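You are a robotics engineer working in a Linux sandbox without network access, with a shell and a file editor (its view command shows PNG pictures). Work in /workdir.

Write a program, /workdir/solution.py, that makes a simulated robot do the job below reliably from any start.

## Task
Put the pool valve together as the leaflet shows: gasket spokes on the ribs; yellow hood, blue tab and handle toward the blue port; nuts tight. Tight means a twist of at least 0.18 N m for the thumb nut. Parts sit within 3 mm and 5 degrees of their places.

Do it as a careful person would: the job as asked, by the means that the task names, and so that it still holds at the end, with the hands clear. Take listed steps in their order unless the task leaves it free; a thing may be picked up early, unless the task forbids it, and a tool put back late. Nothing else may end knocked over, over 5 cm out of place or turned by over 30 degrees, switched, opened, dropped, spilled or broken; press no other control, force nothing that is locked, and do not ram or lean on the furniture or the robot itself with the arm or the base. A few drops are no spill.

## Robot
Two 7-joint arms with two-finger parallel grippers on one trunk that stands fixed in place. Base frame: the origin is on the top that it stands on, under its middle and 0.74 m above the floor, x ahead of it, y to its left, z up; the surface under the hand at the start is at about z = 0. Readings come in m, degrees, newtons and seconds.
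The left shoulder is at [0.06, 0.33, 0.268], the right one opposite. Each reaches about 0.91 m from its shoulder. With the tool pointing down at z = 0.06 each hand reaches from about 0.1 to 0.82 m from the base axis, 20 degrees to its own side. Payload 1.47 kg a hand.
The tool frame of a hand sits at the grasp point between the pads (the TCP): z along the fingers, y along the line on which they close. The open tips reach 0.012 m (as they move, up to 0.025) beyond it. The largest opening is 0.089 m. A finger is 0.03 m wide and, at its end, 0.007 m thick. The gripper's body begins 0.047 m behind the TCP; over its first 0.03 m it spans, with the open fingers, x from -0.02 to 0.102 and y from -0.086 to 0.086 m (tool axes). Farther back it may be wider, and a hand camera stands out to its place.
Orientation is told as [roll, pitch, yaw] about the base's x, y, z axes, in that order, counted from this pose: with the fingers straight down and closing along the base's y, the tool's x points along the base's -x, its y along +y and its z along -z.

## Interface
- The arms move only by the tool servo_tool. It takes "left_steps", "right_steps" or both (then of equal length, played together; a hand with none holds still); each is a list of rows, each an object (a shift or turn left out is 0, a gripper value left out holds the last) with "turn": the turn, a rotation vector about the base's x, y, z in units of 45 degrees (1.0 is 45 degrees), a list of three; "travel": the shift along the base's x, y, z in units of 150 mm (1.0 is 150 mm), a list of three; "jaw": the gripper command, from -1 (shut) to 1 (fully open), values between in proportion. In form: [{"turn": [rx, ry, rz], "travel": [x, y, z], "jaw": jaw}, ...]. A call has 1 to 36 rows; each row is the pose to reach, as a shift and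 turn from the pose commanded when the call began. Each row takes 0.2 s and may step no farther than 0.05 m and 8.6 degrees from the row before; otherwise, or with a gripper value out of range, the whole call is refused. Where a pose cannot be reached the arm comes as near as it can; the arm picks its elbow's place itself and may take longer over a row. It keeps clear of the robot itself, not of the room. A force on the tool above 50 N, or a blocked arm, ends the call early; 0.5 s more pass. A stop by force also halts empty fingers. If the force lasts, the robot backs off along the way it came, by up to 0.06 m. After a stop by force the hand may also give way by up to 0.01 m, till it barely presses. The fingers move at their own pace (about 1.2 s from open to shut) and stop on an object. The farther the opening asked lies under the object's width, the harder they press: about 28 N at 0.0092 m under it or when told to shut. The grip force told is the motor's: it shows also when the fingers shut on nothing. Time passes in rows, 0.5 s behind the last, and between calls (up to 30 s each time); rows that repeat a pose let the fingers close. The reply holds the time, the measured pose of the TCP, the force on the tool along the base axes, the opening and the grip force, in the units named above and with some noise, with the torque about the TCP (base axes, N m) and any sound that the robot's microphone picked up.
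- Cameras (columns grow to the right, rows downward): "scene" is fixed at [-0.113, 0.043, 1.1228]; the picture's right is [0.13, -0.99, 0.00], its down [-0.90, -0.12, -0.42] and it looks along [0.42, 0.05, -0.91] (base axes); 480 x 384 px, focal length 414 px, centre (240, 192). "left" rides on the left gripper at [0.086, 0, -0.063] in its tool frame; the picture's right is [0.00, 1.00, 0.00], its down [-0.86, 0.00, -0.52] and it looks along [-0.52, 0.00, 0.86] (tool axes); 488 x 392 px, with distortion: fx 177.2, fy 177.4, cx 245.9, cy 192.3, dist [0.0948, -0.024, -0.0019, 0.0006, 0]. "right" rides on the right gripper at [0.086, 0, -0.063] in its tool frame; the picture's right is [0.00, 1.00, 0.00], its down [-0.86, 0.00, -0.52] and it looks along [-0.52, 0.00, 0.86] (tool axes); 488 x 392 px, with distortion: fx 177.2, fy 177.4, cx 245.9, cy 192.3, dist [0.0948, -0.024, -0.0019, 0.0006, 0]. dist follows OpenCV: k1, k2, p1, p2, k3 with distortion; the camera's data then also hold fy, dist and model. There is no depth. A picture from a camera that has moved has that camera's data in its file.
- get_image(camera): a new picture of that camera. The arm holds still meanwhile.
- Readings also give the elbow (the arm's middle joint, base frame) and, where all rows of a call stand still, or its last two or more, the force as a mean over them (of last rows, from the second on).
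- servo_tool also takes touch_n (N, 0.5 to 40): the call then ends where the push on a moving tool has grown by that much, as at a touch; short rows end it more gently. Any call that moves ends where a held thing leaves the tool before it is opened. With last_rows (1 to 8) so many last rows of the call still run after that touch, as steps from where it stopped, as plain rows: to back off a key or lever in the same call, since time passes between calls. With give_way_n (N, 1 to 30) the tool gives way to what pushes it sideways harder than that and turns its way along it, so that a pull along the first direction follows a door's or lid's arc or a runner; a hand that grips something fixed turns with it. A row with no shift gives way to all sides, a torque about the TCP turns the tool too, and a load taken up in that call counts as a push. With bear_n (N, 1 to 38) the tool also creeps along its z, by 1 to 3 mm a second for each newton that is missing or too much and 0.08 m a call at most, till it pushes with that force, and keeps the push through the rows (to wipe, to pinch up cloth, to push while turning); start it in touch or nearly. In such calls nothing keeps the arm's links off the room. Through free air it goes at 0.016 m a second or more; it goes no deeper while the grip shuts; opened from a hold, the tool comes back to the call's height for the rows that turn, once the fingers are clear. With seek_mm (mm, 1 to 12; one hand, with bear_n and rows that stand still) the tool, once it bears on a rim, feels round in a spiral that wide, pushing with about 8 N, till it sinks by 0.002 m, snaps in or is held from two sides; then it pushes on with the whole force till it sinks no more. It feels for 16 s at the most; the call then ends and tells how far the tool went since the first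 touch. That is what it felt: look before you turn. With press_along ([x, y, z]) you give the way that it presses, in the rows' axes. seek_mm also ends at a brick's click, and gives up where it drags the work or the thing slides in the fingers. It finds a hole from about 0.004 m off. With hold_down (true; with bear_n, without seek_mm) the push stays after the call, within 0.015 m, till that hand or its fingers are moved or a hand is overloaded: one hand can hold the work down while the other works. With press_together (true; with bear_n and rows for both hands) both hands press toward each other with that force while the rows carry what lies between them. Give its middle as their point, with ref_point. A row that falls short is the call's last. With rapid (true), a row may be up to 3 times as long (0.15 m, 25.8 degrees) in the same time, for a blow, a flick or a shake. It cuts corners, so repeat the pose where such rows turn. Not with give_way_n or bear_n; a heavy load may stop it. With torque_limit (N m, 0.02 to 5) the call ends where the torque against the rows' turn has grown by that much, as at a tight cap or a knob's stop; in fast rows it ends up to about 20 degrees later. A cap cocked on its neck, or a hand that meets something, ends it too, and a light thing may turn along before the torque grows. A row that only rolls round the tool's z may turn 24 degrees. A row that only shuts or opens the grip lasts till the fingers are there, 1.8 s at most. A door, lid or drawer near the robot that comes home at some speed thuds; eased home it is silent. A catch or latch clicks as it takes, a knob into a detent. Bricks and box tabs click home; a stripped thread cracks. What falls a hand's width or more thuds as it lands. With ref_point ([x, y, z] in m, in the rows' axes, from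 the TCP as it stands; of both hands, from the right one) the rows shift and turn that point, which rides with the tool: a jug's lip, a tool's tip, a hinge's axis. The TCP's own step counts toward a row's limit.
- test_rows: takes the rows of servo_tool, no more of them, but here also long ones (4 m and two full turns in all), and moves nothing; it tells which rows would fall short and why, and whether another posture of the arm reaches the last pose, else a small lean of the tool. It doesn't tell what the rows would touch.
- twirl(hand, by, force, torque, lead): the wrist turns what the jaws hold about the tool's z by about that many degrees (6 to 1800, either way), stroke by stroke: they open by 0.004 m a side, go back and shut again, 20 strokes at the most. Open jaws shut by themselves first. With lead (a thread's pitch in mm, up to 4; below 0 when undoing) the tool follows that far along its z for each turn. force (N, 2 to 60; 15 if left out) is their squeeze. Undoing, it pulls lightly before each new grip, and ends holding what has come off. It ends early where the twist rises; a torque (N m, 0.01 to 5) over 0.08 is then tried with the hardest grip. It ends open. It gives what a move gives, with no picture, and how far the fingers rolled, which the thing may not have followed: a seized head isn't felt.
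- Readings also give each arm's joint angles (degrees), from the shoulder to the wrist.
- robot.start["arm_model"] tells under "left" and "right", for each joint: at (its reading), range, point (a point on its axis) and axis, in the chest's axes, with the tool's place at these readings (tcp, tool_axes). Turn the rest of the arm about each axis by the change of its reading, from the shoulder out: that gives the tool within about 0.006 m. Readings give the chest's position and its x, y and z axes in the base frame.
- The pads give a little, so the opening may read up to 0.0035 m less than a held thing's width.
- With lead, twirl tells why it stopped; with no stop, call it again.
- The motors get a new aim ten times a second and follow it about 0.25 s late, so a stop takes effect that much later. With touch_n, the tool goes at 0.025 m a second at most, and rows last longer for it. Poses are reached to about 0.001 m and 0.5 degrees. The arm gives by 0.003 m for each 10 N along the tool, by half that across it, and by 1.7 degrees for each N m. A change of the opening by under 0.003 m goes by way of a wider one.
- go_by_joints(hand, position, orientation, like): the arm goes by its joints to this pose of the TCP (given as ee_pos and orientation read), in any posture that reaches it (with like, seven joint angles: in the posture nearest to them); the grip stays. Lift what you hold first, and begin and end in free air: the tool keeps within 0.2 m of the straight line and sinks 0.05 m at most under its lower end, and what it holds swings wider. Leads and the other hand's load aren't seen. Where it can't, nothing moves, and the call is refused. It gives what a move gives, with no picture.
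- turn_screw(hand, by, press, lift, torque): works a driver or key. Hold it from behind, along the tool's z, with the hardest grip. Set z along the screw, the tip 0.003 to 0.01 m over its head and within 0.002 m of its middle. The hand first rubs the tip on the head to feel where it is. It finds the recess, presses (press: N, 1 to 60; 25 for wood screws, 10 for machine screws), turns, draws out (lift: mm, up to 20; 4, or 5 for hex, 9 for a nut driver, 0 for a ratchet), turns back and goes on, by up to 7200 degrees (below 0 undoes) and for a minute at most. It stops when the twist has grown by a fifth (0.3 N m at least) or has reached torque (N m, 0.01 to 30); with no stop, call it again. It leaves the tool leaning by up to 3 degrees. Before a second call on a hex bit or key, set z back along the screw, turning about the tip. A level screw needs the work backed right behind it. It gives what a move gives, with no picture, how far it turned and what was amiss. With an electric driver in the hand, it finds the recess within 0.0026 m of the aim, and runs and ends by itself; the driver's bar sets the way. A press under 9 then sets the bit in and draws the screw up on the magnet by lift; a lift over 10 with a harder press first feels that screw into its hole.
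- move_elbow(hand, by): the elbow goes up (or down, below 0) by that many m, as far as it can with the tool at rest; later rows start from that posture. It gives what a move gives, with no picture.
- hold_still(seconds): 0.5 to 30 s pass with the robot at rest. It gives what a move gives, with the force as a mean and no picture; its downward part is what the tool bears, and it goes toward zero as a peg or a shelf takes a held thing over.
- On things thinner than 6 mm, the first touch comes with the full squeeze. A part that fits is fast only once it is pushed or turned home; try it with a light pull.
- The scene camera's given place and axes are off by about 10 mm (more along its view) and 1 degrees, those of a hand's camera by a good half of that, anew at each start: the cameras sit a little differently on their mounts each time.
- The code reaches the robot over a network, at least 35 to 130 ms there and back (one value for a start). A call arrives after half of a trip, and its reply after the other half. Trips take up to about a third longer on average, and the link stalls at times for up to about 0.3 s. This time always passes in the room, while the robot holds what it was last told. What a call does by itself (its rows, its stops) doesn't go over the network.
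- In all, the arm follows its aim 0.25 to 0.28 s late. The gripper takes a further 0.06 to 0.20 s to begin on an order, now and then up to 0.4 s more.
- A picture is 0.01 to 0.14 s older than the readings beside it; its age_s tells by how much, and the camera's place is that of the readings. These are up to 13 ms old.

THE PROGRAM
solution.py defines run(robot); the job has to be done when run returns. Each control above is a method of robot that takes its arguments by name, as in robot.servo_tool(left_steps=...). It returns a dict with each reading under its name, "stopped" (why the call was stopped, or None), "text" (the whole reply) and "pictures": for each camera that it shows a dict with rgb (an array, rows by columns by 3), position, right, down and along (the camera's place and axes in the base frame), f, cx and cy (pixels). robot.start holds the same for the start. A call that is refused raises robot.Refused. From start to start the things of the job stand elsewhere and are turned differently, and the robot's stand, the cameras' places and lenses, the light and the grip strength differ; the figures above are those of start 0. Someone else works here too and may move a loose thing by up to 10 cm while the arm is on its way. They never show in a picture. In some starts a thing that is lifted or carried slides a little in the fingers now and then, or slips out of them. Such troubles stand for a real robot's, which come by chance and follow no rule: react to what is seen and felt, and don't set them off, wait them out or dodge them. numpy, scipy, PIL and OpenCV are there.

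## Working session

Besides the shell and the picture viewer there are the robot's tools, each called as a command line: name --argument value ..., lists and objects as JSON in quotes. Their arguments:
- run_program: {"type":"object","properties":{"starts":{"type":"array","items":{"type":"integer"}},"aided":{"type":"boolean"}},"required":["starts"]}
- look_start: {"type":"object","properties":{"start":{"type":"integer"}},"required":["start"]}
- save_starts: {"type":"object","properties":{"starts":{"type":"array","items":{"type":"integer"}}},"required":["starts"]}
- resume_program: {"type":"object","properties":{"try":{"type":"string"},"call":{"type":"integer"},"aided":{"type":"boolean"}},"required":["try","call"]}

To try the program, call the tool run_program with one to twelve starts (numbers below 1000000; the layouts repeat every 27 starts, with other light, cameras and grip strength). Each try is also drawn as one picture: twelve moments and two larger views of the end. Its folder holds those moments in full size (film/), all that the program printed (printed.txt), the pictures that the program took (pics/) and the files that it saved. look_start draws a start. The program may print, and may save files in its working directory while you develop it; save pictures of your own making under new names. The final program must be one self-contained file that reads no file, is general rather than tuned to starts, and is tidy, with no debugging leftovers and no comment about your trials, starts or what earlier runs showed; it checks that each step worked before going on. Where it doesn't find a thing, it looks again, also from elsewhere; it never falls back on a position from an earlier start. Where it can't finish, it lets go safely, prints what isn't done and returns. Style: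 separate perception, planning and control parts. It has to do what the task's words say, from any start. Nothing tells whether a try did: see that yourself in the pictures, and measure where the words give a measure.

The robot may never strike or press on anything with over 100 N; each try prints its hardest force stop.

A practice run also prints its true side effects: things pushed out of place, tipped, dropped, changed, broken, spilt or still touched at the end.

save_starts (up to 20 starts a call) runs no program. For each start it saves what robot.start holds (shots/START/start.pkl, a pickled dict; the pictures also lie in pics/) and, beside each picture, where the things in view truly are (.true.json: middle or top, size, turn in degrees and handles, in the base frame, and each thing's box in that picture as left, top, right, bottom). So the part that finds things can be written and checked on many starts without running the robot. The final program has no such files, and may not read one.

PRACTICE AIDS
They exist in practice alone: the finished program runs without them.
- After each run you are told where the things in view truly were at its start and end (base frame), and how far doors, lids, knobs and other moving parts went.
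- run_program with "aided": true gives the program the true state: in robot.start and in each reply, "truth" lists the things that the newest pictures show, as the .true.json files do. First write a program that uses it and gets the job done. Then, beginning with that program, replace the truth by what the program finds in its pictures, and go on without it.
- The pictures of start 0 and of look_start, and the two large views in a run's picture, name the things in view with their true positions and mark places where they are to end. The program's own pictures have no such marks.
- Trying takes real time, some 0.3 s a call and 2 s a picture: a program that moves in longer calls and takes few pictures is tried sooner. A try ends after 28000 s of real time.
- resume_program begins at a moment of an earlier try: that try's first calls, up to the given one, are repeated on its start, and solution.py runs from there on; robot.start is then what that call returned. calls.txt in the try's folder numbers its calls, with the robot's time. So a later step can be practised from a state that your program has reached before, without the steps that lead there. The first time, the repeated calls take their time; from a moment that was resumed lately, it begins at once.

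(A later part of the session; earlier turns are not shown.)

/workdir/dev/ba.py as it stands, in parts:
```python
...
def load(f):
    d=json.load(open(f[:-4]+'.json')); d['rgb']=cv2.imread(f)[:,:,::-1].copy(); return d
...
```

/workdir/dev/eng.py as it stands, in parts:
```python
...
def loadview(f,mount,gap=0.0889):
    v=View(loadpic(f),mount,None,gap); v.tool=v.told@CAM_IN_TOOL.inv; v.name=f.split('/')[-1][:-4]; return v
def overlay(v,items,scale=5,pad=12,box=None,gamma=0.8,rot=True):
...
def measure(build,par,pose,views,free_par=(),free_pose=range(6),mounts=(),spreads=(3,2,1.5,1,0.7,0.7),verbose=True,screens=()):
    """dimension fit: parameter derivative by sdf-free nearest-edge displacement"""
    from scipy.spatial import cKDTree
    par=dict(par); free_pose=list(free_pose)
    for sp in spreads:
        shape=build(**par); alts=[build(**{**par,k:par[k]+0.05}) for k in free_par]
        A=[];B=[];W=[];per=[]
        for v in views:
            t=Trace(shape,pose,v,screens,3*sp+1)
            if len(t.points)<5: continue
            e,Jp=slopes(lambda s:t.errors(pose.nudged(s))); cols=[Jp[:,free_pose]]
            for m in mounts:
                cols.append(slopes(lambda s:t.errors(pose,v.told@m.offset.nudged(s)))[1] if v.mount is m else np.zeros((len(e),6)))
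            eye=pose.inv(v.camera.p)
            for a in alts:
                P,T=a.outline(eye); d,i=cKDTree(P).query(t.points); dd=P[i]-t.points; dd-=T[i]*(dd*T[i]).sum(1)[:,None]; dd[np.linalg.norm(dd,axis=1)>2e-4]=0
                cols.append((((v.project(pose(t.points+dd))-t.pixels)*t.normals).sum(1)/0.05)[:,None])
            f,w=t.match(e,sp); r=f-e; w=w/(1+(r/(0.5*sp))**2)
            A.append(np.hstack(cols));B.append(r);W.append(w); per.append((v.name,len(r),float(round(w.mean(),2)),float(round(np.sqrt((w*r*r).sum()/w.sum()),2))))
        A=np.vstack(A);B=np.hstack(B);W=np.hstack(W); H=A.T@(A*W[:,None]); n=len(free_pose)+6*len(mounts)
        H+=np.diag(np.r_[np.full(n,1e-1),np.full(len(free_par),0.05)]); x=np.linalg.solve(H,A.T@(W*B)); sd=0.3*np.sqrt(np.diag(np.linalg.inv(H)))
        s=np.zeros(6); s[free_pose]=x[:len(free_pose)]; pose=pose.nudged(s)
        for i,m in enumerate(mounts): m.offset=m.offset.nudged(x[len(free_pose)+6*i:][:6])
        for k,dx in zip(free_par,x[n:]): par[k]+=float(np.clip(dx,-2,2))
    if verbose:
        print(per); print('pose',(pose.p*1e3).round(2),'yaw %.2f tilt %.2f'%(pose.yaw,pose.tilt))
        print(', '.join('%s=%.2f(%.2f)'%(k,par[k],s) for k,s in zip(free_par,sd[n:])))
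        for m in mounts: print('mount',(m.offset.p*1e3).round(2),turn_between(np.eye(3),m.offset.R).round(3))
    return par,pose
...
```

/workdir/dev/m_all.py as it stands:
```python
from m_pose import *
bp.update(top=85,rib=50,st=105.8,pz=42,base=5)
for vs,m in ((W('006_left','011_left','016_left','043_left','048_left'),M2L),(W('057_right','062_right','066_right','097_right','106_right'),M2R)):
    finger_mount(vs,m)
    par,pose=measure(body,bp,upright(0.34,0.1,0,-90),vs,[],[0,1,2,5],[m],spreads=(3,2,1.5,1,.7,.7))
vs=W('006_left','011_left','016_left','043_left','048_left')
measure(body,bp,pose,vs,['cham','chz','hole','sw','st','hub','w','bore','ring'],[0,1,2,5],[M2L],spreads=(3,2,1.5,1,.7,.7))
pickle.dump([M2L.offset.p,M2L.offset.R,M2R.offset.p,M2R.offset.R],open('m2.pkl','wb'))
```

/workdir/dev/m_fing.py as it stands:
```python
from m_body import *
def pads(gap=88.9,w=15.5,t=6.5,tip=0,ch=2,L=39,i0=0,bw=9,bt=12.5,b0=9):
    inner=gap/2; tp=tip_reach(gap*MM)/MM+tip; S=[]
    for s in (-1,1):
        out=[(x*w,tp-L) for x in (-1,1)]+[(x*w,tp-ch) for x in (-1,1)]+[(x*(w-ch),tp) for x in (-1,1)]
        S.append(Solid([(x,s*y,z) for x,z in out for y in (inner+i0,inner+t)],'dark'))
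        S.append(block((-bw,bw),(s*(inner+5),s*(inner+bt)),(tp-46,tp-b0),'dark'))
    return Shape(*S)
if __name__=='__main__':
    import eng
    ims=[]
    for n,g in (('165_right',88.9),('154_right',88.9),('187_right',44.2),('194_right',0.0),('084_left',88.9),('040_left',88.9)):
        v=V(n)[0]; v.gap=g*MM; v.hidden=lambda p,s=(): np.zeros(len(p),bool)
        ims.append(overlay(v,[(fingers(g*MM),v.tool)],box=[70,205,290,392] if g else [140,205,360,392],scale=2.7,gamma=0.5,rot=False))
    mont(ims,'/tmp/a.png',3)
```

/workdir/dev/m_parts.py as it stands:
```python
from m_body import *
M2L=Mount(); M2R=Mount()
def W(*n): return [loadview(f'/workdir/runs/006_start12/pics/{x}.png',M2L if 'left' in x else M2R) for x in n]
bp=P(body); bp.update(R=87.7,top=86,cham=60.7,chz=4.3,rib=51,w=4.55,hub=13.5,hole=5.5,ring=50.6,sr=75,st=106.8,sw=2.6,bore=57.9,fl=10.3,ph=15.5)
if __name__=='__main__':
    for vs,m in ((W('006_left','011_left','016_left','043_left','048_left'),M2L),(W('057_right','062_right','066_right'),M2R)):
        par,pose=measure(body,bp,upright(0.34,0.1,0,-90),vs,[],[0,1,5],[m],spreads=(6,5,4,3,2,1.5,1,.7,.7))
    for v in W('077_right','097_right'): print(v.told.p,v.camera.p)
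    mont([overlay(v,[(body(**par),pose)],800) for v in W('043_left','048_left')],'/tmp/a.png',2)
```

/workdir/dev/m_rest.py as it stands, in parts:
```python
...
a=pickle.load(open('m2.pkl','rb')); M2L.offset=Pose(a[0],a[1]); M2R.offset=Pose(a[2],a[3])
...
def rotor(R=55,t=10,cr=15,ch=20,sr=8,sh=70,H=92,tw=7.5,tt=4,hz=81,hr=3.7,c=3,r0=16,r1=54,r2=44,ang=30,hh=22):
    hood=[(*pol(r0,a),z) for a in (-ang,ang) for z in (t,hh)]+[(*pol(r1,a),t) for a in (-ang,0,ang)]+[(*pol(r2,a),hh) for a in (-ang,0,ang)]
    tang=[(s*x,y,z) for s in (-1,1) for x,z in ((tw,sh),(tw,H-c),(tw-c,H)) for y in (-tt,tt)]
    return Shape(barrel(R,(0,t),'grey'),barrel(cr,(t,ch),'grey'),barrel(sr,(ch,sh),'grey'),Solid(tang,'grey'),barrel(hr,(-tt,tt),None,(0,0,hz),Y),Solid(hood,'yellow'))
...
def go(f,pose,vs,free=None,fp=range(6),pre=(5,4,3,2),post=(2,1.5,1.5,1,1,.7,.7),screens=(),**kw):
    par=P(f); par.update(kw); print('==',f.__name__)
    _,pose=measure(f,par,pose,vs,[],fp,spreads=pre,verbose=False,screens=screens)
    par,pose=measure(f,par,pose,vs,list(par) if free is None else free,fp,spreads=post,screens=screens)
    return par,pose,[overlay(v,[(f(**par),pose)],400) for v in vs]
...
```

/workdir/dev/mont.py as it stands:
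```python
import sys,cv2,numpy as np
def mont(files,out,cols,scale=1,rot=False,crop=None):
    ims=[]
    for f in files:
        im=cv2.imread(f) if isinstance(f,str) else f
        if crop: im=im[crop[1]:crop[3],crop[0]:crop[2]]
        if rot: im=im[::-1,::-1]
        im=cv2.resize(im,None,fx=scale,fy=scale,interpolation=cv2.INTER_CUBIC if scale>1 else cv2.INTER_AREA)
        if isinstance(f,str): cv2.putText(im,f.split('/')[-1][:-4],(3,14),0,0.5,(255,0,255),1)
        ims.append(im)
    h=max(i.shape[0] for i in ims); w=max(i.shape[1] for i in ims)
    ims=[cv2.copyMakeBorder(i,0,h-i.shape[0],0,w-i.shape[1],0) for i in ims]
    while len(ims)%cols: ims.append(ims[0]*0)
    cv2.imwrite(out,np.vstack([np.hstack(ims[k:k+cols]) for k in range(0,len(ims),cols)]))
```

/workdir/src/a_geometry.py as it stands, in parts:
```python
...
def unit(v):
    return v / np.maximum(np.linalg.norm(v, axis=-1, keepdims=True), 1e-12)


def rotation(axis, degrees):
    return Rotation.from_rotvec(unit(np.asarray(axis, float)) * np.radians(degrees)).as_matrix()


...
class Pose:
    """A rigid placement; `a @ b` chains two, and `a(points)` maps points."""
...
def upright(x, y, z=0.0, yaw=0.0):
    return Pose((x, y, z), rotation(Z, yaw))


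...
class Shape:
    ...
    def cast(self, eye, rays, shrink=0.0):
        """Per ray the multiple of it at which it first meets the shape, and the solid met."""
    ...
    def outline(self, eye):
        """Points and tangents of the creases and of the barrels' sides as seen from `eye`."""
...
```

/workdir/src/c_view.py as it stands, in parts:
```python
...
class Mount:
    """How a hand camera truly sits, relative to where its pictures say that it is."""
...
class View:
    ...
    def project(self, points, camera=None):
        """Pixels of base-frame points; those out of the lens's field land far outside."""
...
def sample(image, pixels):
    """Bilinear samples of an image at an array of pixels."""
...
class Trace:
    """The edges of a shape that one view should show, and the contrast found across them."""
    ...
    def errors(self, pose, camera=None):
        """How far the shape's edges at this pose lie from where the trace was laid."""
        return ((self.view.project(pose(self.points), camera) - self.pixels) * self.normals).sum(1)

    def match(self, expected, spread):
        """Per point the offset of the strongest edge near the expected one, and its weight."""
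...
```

View /tmp/a.png

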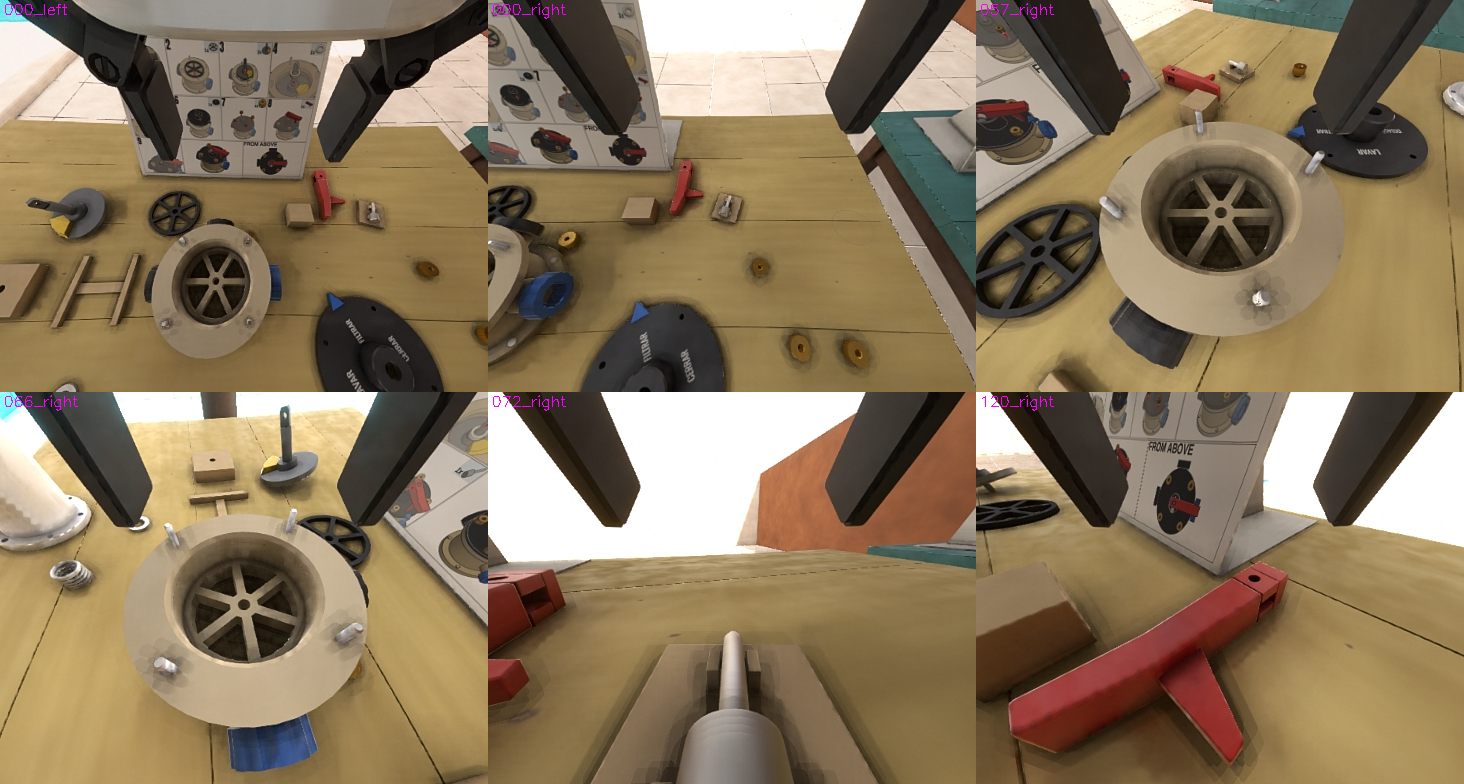

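```bash
cd /workdir && python3 -c "
import sys; sys.path.append('dev')
from mont import mont
mont([f'shots/{n}/pics/000_{s}.png' for n in range(40) for s in ('left','right')],'/tmp/a.png',10,0.4,False,(0,180,488,392))
"
```

```text
(no output)
```

View /tmp/a.png

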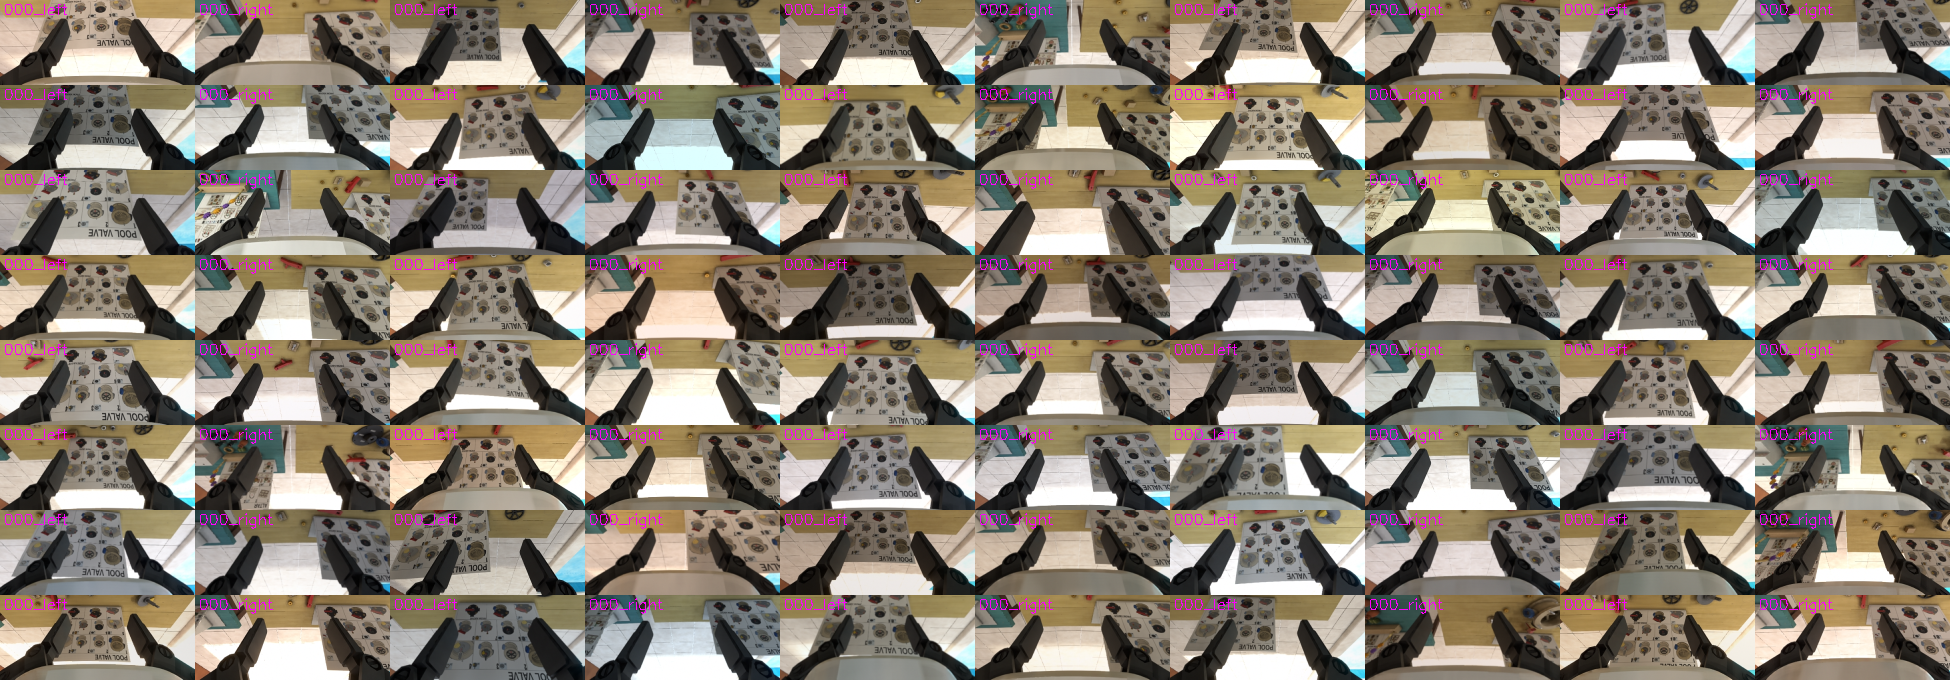

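```bash
cd /workdir/dev && cat > m_pose.py <<'E'
from m_parts import *
import pickle
LOG=pickle.load(open('/workdir/runs/007_start22/log.pkl','rb'))
def tp(r,s): return Pose(r[s+'_ee_pos'],Rotation.from_euler('xyz',r[s+'_orientation'],degrees=True).as_matrix()@np.diag([-1,1,-1]))
from m_fing import pads
PADS=pads(w=14.6,t=7.6,ch=0.3,tip=-0.8,i0=0)
def finger_mount(vs,m):
    v=vs[0]; shape=PADS
    eye=CAM_IN_TOOL.p
    P,T=shape.outline(eye); keep=P[:,2]>-0.02; P,T=P[keep],T[keep]
    out=unit(np.cross(T,P-eye))
    hit=[np.isfinite(shape.cast(eye,P+s*1.0*MM*out-eye)[0]) for s in (1,-1)]
    rim=hit[0]!=hit[1]; out=(out*np.where(hit[0],-1,1)[:,None])[rim]; P=P[rim]
    light=np.log(np.max([x.image.mean(2) for x in vs],0)+10).astype(np.float32)
    best=np.zeros(3)
    for span,step,w in (((16,16,40),(2,2,2.5),2.0),((3,3,5),(.5,.5,1),0.8)):
        G=best+np.stack(np.meshgrid(*[np.arange(-a,a+.01,b) for a,b in zip(span,step)]),-1).reshape(-1,3)*MM
        img=cv2.GaussianBlur(light,(0,0),w)
        o,i=[sample(img,v.project(CAM_IN_TOOL.inv(P+s*w*MM*out)[None]-G[:,None],Pose())) for s in (1,-1)]
        sc=np.clip(o-i,-0.5,0.5).mean(1)-0.3*i.std(1); best=G[sc.argmax()]
    m.offset=Pose(best); return sc.max(),len(P)
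if __name__=='__main__':
    I=[];B=[]
    for n in range(40):
        for s in ('left','right'):
            m=Mount(); v=loadview(f'/workdir/shots/{n}/pics/000_{s}.png',m); t=time.time()
            r=finger_mount([v],m); B.append(m.offset.p*1e3); print(n,s,m.offset.p*1e3,round(r[0],2),r[1],round(time.time()-t,2),end=' | ')
            v.hidden=lambda p,s=(): np.zeros(len(p),bool)
            I.append(overlay(v,[(PADS,v.tool)],box=[60,200,430,380],scale=0.53,rot=False))
    print(np.std(B,0))
    mont(I,'/tmp/a.png',10)
E
python3 m_pose.py
```

```text
0 left [-1.5  3.5  4. ] 0.42 112 0.46 | 0 right [ 5.5  3.  -6. ] 0.37 112 0.39 | 1 left [-2.   0.5 15. ] 0.37 112 0.34 | 1 right [-3. -8.  8.] 0.37 112 0.34 | 2 left [ 0.  -9.5  6. ] 0.33 112 0.36 | 2 right [ 1.   1.5 -5. ] 0.37 112 0.34 | 3 left [-4.  -2.   2.5] 0.35 112 0.45 | 3 right [-1.  0.  0.] 0.41 112 0.35 | 4 left [ 1.5 -4.5 11. ] 0.43 112 0.34 | 4 right [ 2.5  0.5 -1. ] 0.39 112 0.33 | 5 left [-5.  -2.5  2.5] 0.32 112 0.29 | 5 right [ 3.5  2.  -3.5] 0.37 112 0.36 | 6 left [-4.5 -7.5  6. ] 0.41 112 0.43 | 6 right [-0.5 -2.5  4. ] 0.42 112 0.35 | 7 left [0.  0.5 2. ] 0.35 112 0.29 | 7 right [ 5.  4. -4.] 0.39 112 0.35 | 8 left [-0.5 -4.5 12.5] 0.42 112 0.32 | 8 right [4.  0.5 0.5] 0.38 112 0.32 | 9 left [ 5.5 -7.  -7.5] 0.31 112 0.39 | 9 right [ 4.5 -0.5 -2. ] 0.4 112 0.32 | 10 left [-0.5 -4.  17.5] 0.45 112 0.31 | 10 right [ 1.   3.5 -2.5] 0.45 112 0.33 | 11 left [3.  6.  7.5] 0.44 112 0.33 | 11 right [-0.5  0.   0. ] 0.42 112 0.32 | 12 left [ 5.   0.5 -5. ] 0.37 112 0.38 | 12 right [ 1.5 -3.5 26.5] 0.39 112 0.32 | 13 left [ 4.5 -1.   4. ] 0.43 112 0.33 | 13 right [ 3.5  3.  -7.5] 0.39 112 0.33 | 14 left [ 0.5  1.  -3.5] 0.42 112 0.34 | 14 right [-2.5  6.  15. ] 0.42 112 0.32 | 15 left [2.5 2.5 4. ] 0.43 112 0.38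 | 15 right [-0.5 -7.   1.5] 0.37 112 0.33 | 16 left [ 4.  -3.5 -4.5] 0.37 112 0.33 | 16 right [-2.5 -0.5  5. ] 0.4 112 0.33 | 17 left [-2.  6. 10.] 0.39 112 0.34 | 17 right [-2.5  3.5 -1.5] 0.39 112 0.37 | 18 left [ 0.  0. -1.] 0.37 112 0.5 | 18 right [-3.   2.5 -3.5] 0.39 112 0.35 | 19 left [ 3.  -2.   8.5] 0.43 112 0.35 | 19 right [-1.   2.5 -8.5] 0.34 112 0.35 | 20 left [-1.   1.5  4. ] 0.44 112 0.37 | 20 right [ 3.5 -3.5  0. ] 0.35 112 0.5 | 21 left [-4.  4.  0.] 0.39 112 0.35 | 21 right [-1.5 -5.5 11.5] 0.41 112 0.33 | 22 left [ 1.  -2.5  6. ] 0.36 112 0.33 | 22 right [ 0.5 -0.5 -1. ] 0.39 112 0.32 | 23 left [0.5 0.5 5.5] 0.35 112 0.33 | 23 right [ 2.   0.5 -4.5] 0.33 112 0.41 | 24 left [2.5 3.5 9. ] 0.43 112 0.34 | 24 right [-5.5 -1.  -2.5] 0.37 112 0.32 | 25 left [ 1. -4.  1.] 0.4 112 0.33 | 25 right [2. 1. 6.] 0.37 112 0.32 | 26 left [ 0.   0.  -8.5] 0.32 112 0.32 | 26 right [ 1.  -0.5 -2.5] 0.36 112 0.37 | 27 left [-2.5  0.5  5. ] 0.42 112 0.36 | 27 right [ 1.5 -4.5 -1. ] 0.38 112 0.35 | 28 left [-5.5  2.  -1. ] 0.34 112 0.33 | 28 right [ 2.  -0.5 11.5] 0.39 112 0.33 | 29 left [-0.5  5.   6.5] 0.37 112 0.3 | 29 right [ 0.5  0.  -6. ] 0.34 112 0.39 | 30 left [ 3. -1. -5.] 0.39 112 0.35 | 30 right [-1. -3. 10.] 0.39 112 0.34 | 31 left [-1.5 -8.5  8.5] 0.39 112 0.35 | 31 right [ 2.5  2.  -8.5] 0.39 112 0.35 | 32 left [-3.   2.   7.5] 0.36 112 0.35 | 32 right [ 0.5  7.5 -2.5] 0.4 112 0.38 | 33 left [ 2.   5.  12.5] 0.43 112 0.35 | 33 right [-2. -1. -7.] 0.38 112 0.35 | 34 left [ -0.5   0.5 -11.5] 0.32 112 0.34 | 34 right [ 5.   0.5 -1. ] 0.36 112 0.35 | 35 left [-1.  3.  0.] 0.38 112 0.35 | 35 right [-5. -1.  6.] 0.37 112 0.48 | 36 left [-5.5  2.5 20.5] 0.42 112 0.41 | 36 right [-1. -3. 10.] 0.37 112 0.36 | 37 left [ -1.   -1.  -11.5] 0.36 112 0.38 | 37 right [1.5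 1.5 4. ] 0.43 112 0.32 | 38 left [ 1.5 -3.   6. ] 0.37 112 0.34 | 38 right [2.  7.5 5. ] 0.37 112 0.33 | 39 left [ 4.  1. -1.] 0.39 112 0.33 | 39 right [ 2.5  3.5 -4. ] 0.35 112 0.32 | [2.78654692 3.61429454 7.30778694]
```

View /tmp/a.png

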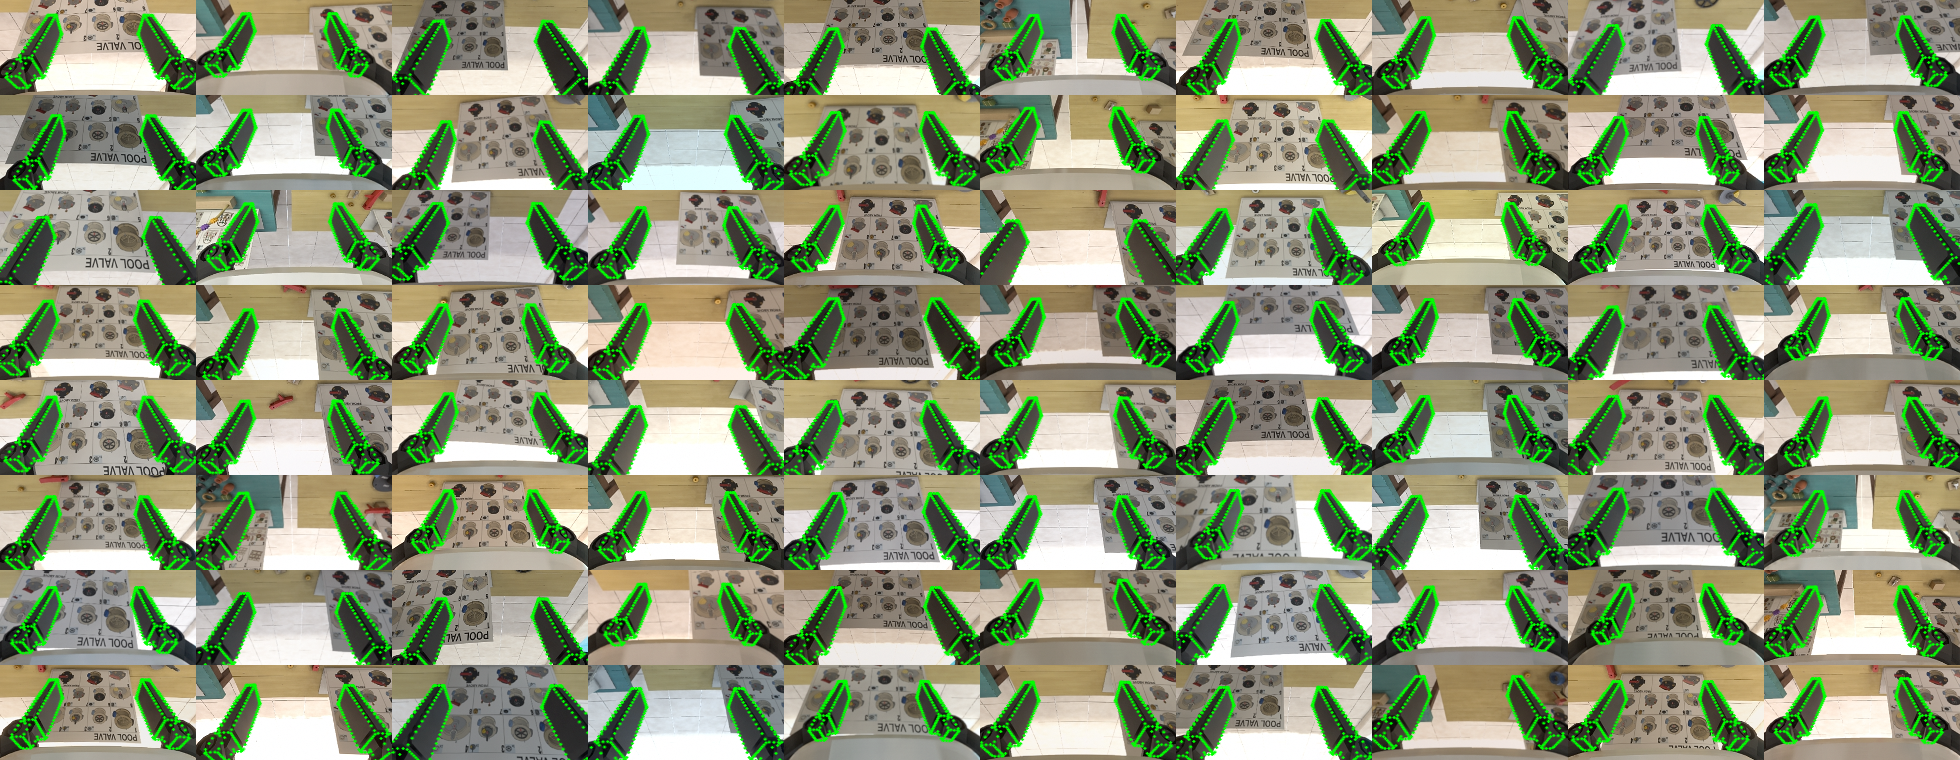

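```bash
cd /workdir/dev && python3 m_all.py && cat > t2.py <<'E'
from m_rest import *
I=[]
I+=go(nut,upright(.374,-.298,0.0),W('097_right','101_right'),fp=[0,1,2],pre=(8,6,4,3))[2]
import json
for t in json.load(open('/workdir/shots/12/pics/000_scene.true.json'))['things']: print(t)
mont(I,'/tmp/a.png',4)
E
python3 t2.py
```

```text
[('006_left', 1017, 0.54, 0.28), ('011_left', 1098, 0.51, 0.3), ('016_left', 1072, 0.5, 0.31), ('043_left', 738, 0.4, 0.36), ('048_left', 818, 0.38, 0.37)]
pose [339.96 100.86  -0.96] yaw -90.04 tilt 0.00

mount [ 5.89 -0.2  -5.48] [-0.158 -0.573 -0.236]
[('057_right', 152, 0.01, 0.56), ('062_right', 130, 0.05, 0.5), ('066_right', 100, 0.09, 0.48)]
pose [  337.23    99.26 -1392.18] yaw 122.11 tilt 0.00

mount [-221.2  -559.08 1321.17] [ -0.452 -78.089 125.695]
[('006_left', 1304, 0.05, 0.51), ('011_left', 1268, 0.09, 0.54), ('016_left', 1270, 0.07, 0.51), ('043_left', 866, 0.11, 0.49)]
pose [  339.98    97.63 -1523.69] yaw 122.83 tilt 0.00
cham=63.06(0.30), chz=4.09(1.13), hole=16.58(0.44), sw=1.57(0.26), st=109.01(1.15), hub=19.28(0.81), w=8.35(0.28), bore=58.34(0.27), ring=49.79(0.39)
mount [   8.49 -312.66 -109.34] [-11.524  -0.976   0.282]
== nutTraceback (most recent call last):
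  File "/workdir/dev/t2.py", line 3, in <module>
    I+=go(nut,upright(.374,-.298,0.0),W('097_right','101_right'),fp=[0,1,2],pre=(8,6,4,3))[2]
       ~~^^^^^^^^^^^^^^^^^^^^^^^^^^^^^^^^^^^^^^^^^^^^^^^^^^^^^^^^^^^^^^^^^^^^^^^^^^^^^^^^^
  File "/workdir/dev/m_rest.py", line 23, in go
    _,pose=measure(f,par,pose,vs,[],fp,spreads=pre,verbose=False,screens=screens)
           ~~~~~~~^^^^^^^^^^^^^^^^^^^^^^^^^^^^^^^^^^^^^^^^^^^^^^^^^^^^^^^^^^^^^^^
  File "/workdir/dev/eng.py", line 43, in measure
    A=np.vstack(A);B=np.hstack(B);W=np.hstack(W); H=A.T@(A*W[:,None]); n=len(free_pose)+6*len(mounts)
    return _nx.concatenate(arrs, 0, dtype=dtype, casting=casting)
           ~~~~~~~~~~~~~~~^^^^^^^^^^^^^^^^^^^^^^^^^^^^^^^^^^^^^^^
ValueError: need at least one array to concatenate
```

View /tmp/a.png

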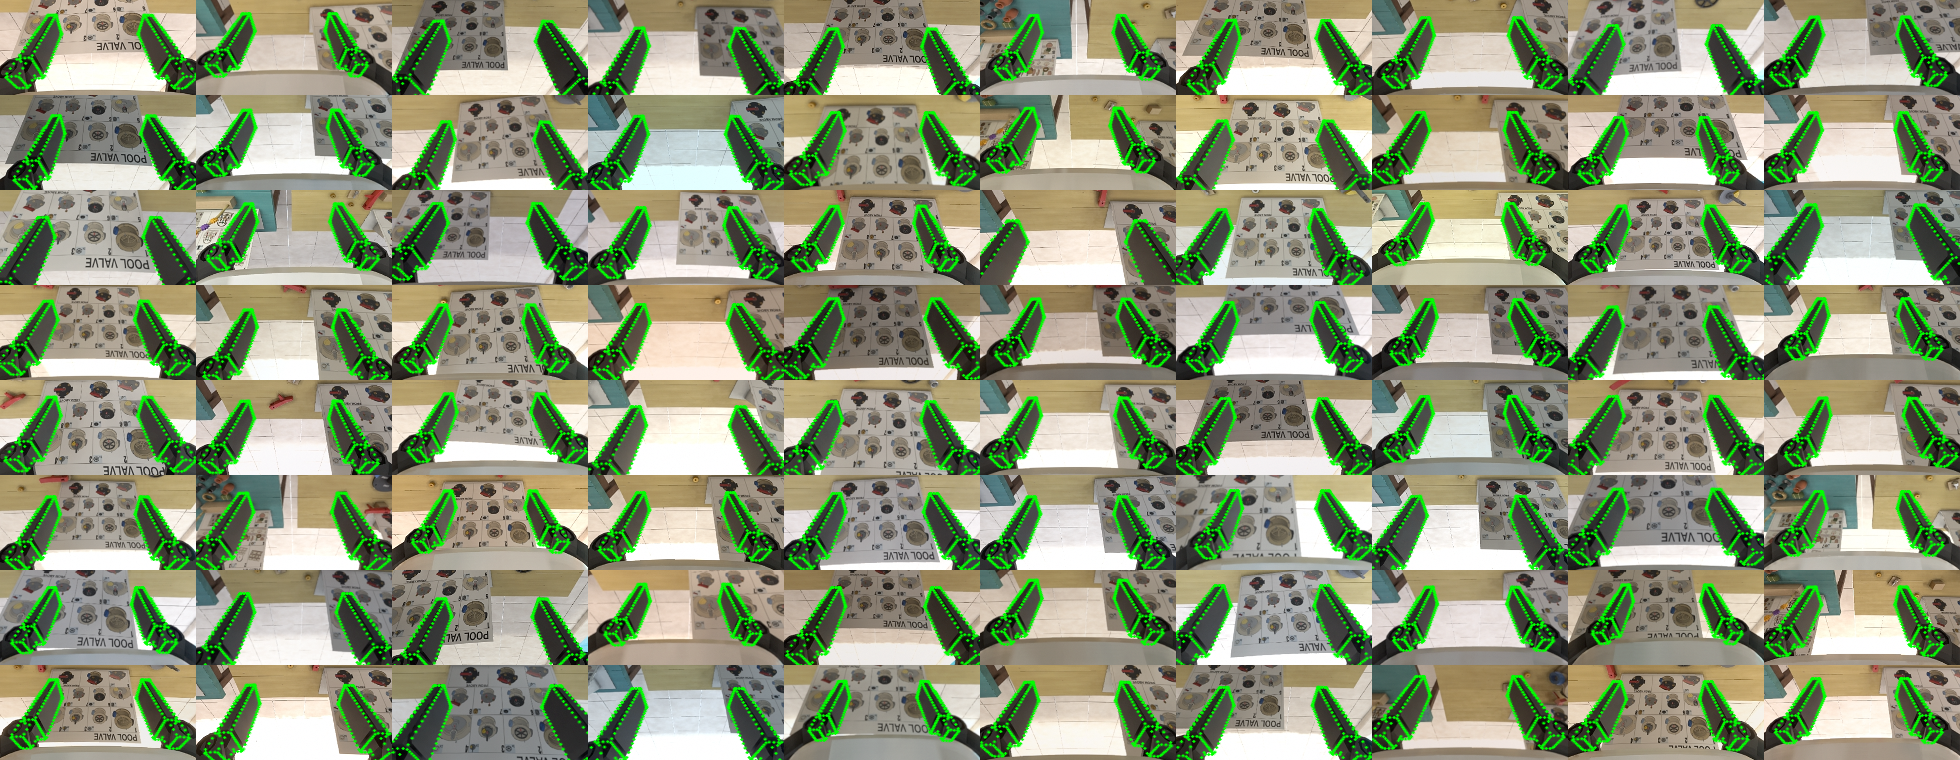

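```bash
cd /workdir/dev && sed -i 's/H+=np.diag(np.r_\[np.full(n,1e-1),/H+=np.diag(np.r_[np.array([1e4]*3+[300]*3)[free_pose],([1e5]*3+[1e4]*3)*len(mounts),/' eng.py && sed -i 's/par,pose=measure(body,bp,upright(0.34,0.1,0,-90),vs,\[\],\[0,1,2,5\],\[m\]/print(m.offset.p); par,pose=measure(body,bp,upright(0.34,0.1,-0.0005,-90),vs,[],[0,1,5],[m]/' m_all.py && python3 m_all.py && python3 t2.py
```

```text
[ 0.005   0.0005 -0.0045]
[('006_left', 1011, 0.53, 0.28), ('011_left', 1096, 0.51, 0.3), ('016_left', 1070, 0.51, 0.3), ('043_left', 738, 0.41, 0.35), ('048_left', 819, 0.35, 0.4)]
pose [339.95 100.89  -0.5 ] yaw -90.04 tilt 0.00

mount [ 5.86  0.35 -5.77] [-0.069 -0.566 -0.236]
[ 0.001  -0.004   0.0265]
[('057_right', 1017, 0.51, 0.3), ('062_right', 1060, 0.49, 0.31), ('066_right', 1024, 0.47, 0.32)]
pose [339.77  99.47  -0.5 ] yaw -90.21 tilt 0.00

mount [ 1.27 -4.49 26.81] [-0.023  0.086  0.403]
[('006_left', 1016, 0.56, 0.26), ('011_left', 1099, 0.53, 0.29), ('016_left', 1070, 0.52, 0.3), ('043_left', 738, 0.55, 0.25), ('048_left', 817, 0.42, 0.34)]
pose [339.96 100.81  -1.14] yaw -89.96 tilt 0.00
cham=60.81(0.02), chz=4.07(0.03), hole=5.80(0.03), sw=2.69(0.01), st=105.63(0.03), hub=13.32(0.03), w=4.43(0.01), bore=57.86(0.02), ring=50.03(0.02)
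mount [ 5.83 -0.24 -5.53] [-0.144 -0.547 -0.341]
== nut
[('097_right', 82, 0.26, 0.45), ('101_right', 94, 0.2, 0.49)]
pose [ 3.7408e+02 -2.9834e+02 -5.0000e-02] yaw 0.00 tilt 0.00
R=12.88(0.02), ri=2.97(0.02), h=17.10(1.22), ch=4.23(0.01)
{'name': 'spoked gasket', 'centre': [0.493, 0.212, 0.004], 'size': [0.113, 0.113, 0.008], 'yaw': -122.0, 'tilt': 0, 'foot_top_z': [0.0, 0.008], 'box': [200, 109, 234, 131]}
{'name': 'valve rotor', 'centre': [0.476, 0.406, 0.052], 'size': [0.11, 0.11, 0.106], 'yaw': 142.0, 'tilt': 16, 'foot_top_z': [-0.017, 0.121], 'box': [146, 56, 176, 95]}
{'name': 'thrust washer', 'centre': [0.201, 0.303, 0.003], 'size': [0.034, 0.034, 0.006], 'yaw': -122.0, 'tilt': 0, 'foot_top_z': [0.0, 0.006], 'box': [123, 168, 136, 181]}
{'name': 'valve spring', 'centre': [0.139, 0.201, 0.012], 'size': [0.031, 0.031, 0.024], 'yaw': 43.0, 'tilt': 0, 'foot_top_z': [0.0, 0.024], 'box': [137, 207, 150, 220]}
{'name': 'valve cover', 'centre': [0.243, -0.147, 0.021], 'size': [0.192, 0.176, 0.041], 'yaw': 27.0, 'tilt': 0, 'foot_top_z': [0.0, 0.041], 'box': [241, 223, 309, 297]}
{'name': 'valve handle', 'centre': [0.541, -0.16, 0.013], 'size': [0.132, 0.025, 0.06], 'yaw': 179.0, 'tilt': 90, 'foot_top_z': [0.0, 0.025], 'box': [318, 146, 355, 187]}
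{'name': 'handle pin', 'centre': [0.492, -0.241, 0.018], 'size': [0.016, 0.016, 0.047], 'yaw': -106.0, 'tilt': 90, 'foot_top_z': [0.01, 0.026]}
{'name': 'thumb nut', 'centre': [0.271, -0.414, 0.009], 'size': [0.026, 0.026, 0.017], 'yaw': -31.0, 'tilt': 0, 'foot_top_z': [0.0, 0.017], 'box': [364, 307, 376, 318]}
{'name': 'thumb nut', 'centre': [0.374, -0.298, 0.009], 'size': [0.026, 0.026, 0.017], 'yaw': 87.0, 'tilt': 0, 'foot_top_z': [0.0, 0.017], 'box': [347, 246, 356, 257]}
{'name': 'thumb nut', 'centre': [0.428, 0.039, 0.009], 'size': [0.026, 0.026, 0.017], 'yaw': 96.0, 'tilt': 0, 'foot_top_z': [0.0, 0.017], 'box': [253, 158, 262, 168]}
{'name': 'thumb nut', 'centre': [0.274, -0.341, 0.009], 'size': [0.026, 0.026, 0.017], 'yaw': 6.0, 'tilt': 0, 'foot_top_z': [0.0, 0.017], 'box': [340, 288, 352, 299]}
{'name': 'pin holder', 'centre': [0.492, -0.241, 0.009], 'size': [0.05, 0.06, 0.018], 'yaw': -106.0, 'tilt': 0, 'foot_top_z': [0.0, 0.018], 'box': [342, 199, 361, 217]}
{'name': 'handle rest', 'centre': [0.48, -0.074, 0.017], 'size': [0.05, 0.044, 0.033], 'yaw': -90.0, 'tilt': 0, 'foot_top_z': [0.0, 0.033], 'box': [290, 157, 316, 183]}
{'name': 'leaflet', 'centre': [0.694, 0.103, 0.133], 'size': [0.42, 0.193, 0.265], 'yaw': -91.0, 'tilt': 0, 'foot_top_z': [0.0, 0.265], 'box': [223, 0, 397, 146]}
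{'name': 'gasket rest', 'centre': [0.34, 0.31, 0.006], 'size': [0.1, 0.11, 0.012], 'yaw': -90.0, 'tilt': 0, 'foot_top_z': [0.0, 0.012], 'box': [132, 109, 185, 159]}
```

View /tmp/a.png

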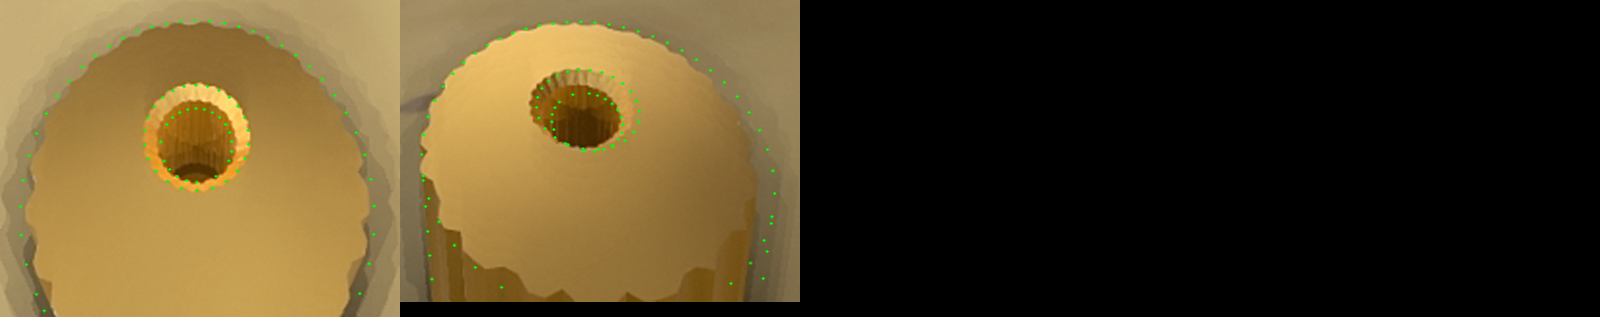

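```bash
cd /workdir/dev && cat > t2.py <<'E'
from m_rest import *
import m_rest
def own(vs):
    for v in vs:
        m=Mount(); m.offset=v.mount.offset; v.mount=m
    return vs
def go2(f,pose,vs,free=None,fp=range(6),pre=(8,6,5,4,3,2),post=(3,2,2,1.5,1.5,1,1,.7,.7),size=480,**kw):
    par=P(f); par.update(kw); print('==',f.__name__); own(vs); ms=[v.mount for v in vs]
    if pre: _,pose=measure(f,par,pose,vs,[],fp,spreads=pre,verbose=False)
    if post: par,pose=measure(f,par,pose,vs,list(par) if free is None else free,fp,ms,spreads=post)
    return par,pose,[overlay(v,[(f(**par),pose)],size) for v in vs]
if __name__=='__main__':
    I=[]
    vs=W('036_left','021_left','026_left','031_left')
    best=[]
    for az in range(0,360,20):
        R=rotation([np.cos(np.radians(az)),np.sin(np.radians(az)),0],16)@rotation(Z,142)
        p=Pose(np.array([.476,.406,.052])-R@np.array([0,0,.039]),R); sh=rotor()
        sc=0
        for v in vs:
            t=Trace(sh,p,v,[],6); f,w=t.match(t.errors(p),4); sc+=(w*np.exp(-f*f/18)).mean()
        best.append((sc,az,p))
    best.sort(key=lambda b:-b[0]); print([(round(b[0],2),b[1]) for b in best[:4]])
    I+=go2(rotor,best[0][2],vs)[2]
    R=rotation(Z,179)@rotation(X,90)
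    vs=W('106_right','111_right','116_right','120_right')
    for s in (90,-90):
        R=rotation(Z,179)@rotation(X,s); p=Pose(np.array([.541,-.16,.0125])-R@np.array([.046,0,-.003]),R)
        I+=go2(handle,p,vs,pre=(),post=())[2]
    mont(I,'/tmp/a.png',4)
E
python3 t2.py
```

```text
[(np.float64(2.53), 240), (np.float64(1.93), 260), (np.float64(1.88), 220), (np.float64(1.7), 280)]
== rotor
[('036_left', 437, 0.49, 0.28), ('021_left', 292, 0.37, 0.34), ('026_left', 250, 0.45, 0.29), ('031_left', 273, 0.5, 0.23)]
pose [484.71 401.76  16.37] yaw 141.67 tilt 15.92
R=53.73(0.29), t=8.67(0.14), cr=15.29(0.09), ch=18.78(0.17), sr=8.69(0.05), sh=66.42(0.37), H=88.93(0.48), tw=7.47(0.04), tt=3.69(0.03), hz=78.41(0.43), hr=3.70(0.03), c=3.07(0.06), r0=17.84(0.14), r1=52.87(0.30), r2=46.28(0.26), ang=31.95(0.11), hh=19.06(0.17)
mount [ 6.75  0.61 -4.96] [-0.344 -1.062 -0.307]
mount [ 5.8  -0.17 -5.19] [-0.082 -0.78  -0.362]
mount [ 6.32 -0.44 -4.85] [-0.186 -0.196 -0.443]
mount [ 4.78 -0.25 -3.82] [-0.001 -0.168 -0.632]
== handle
== handle
```

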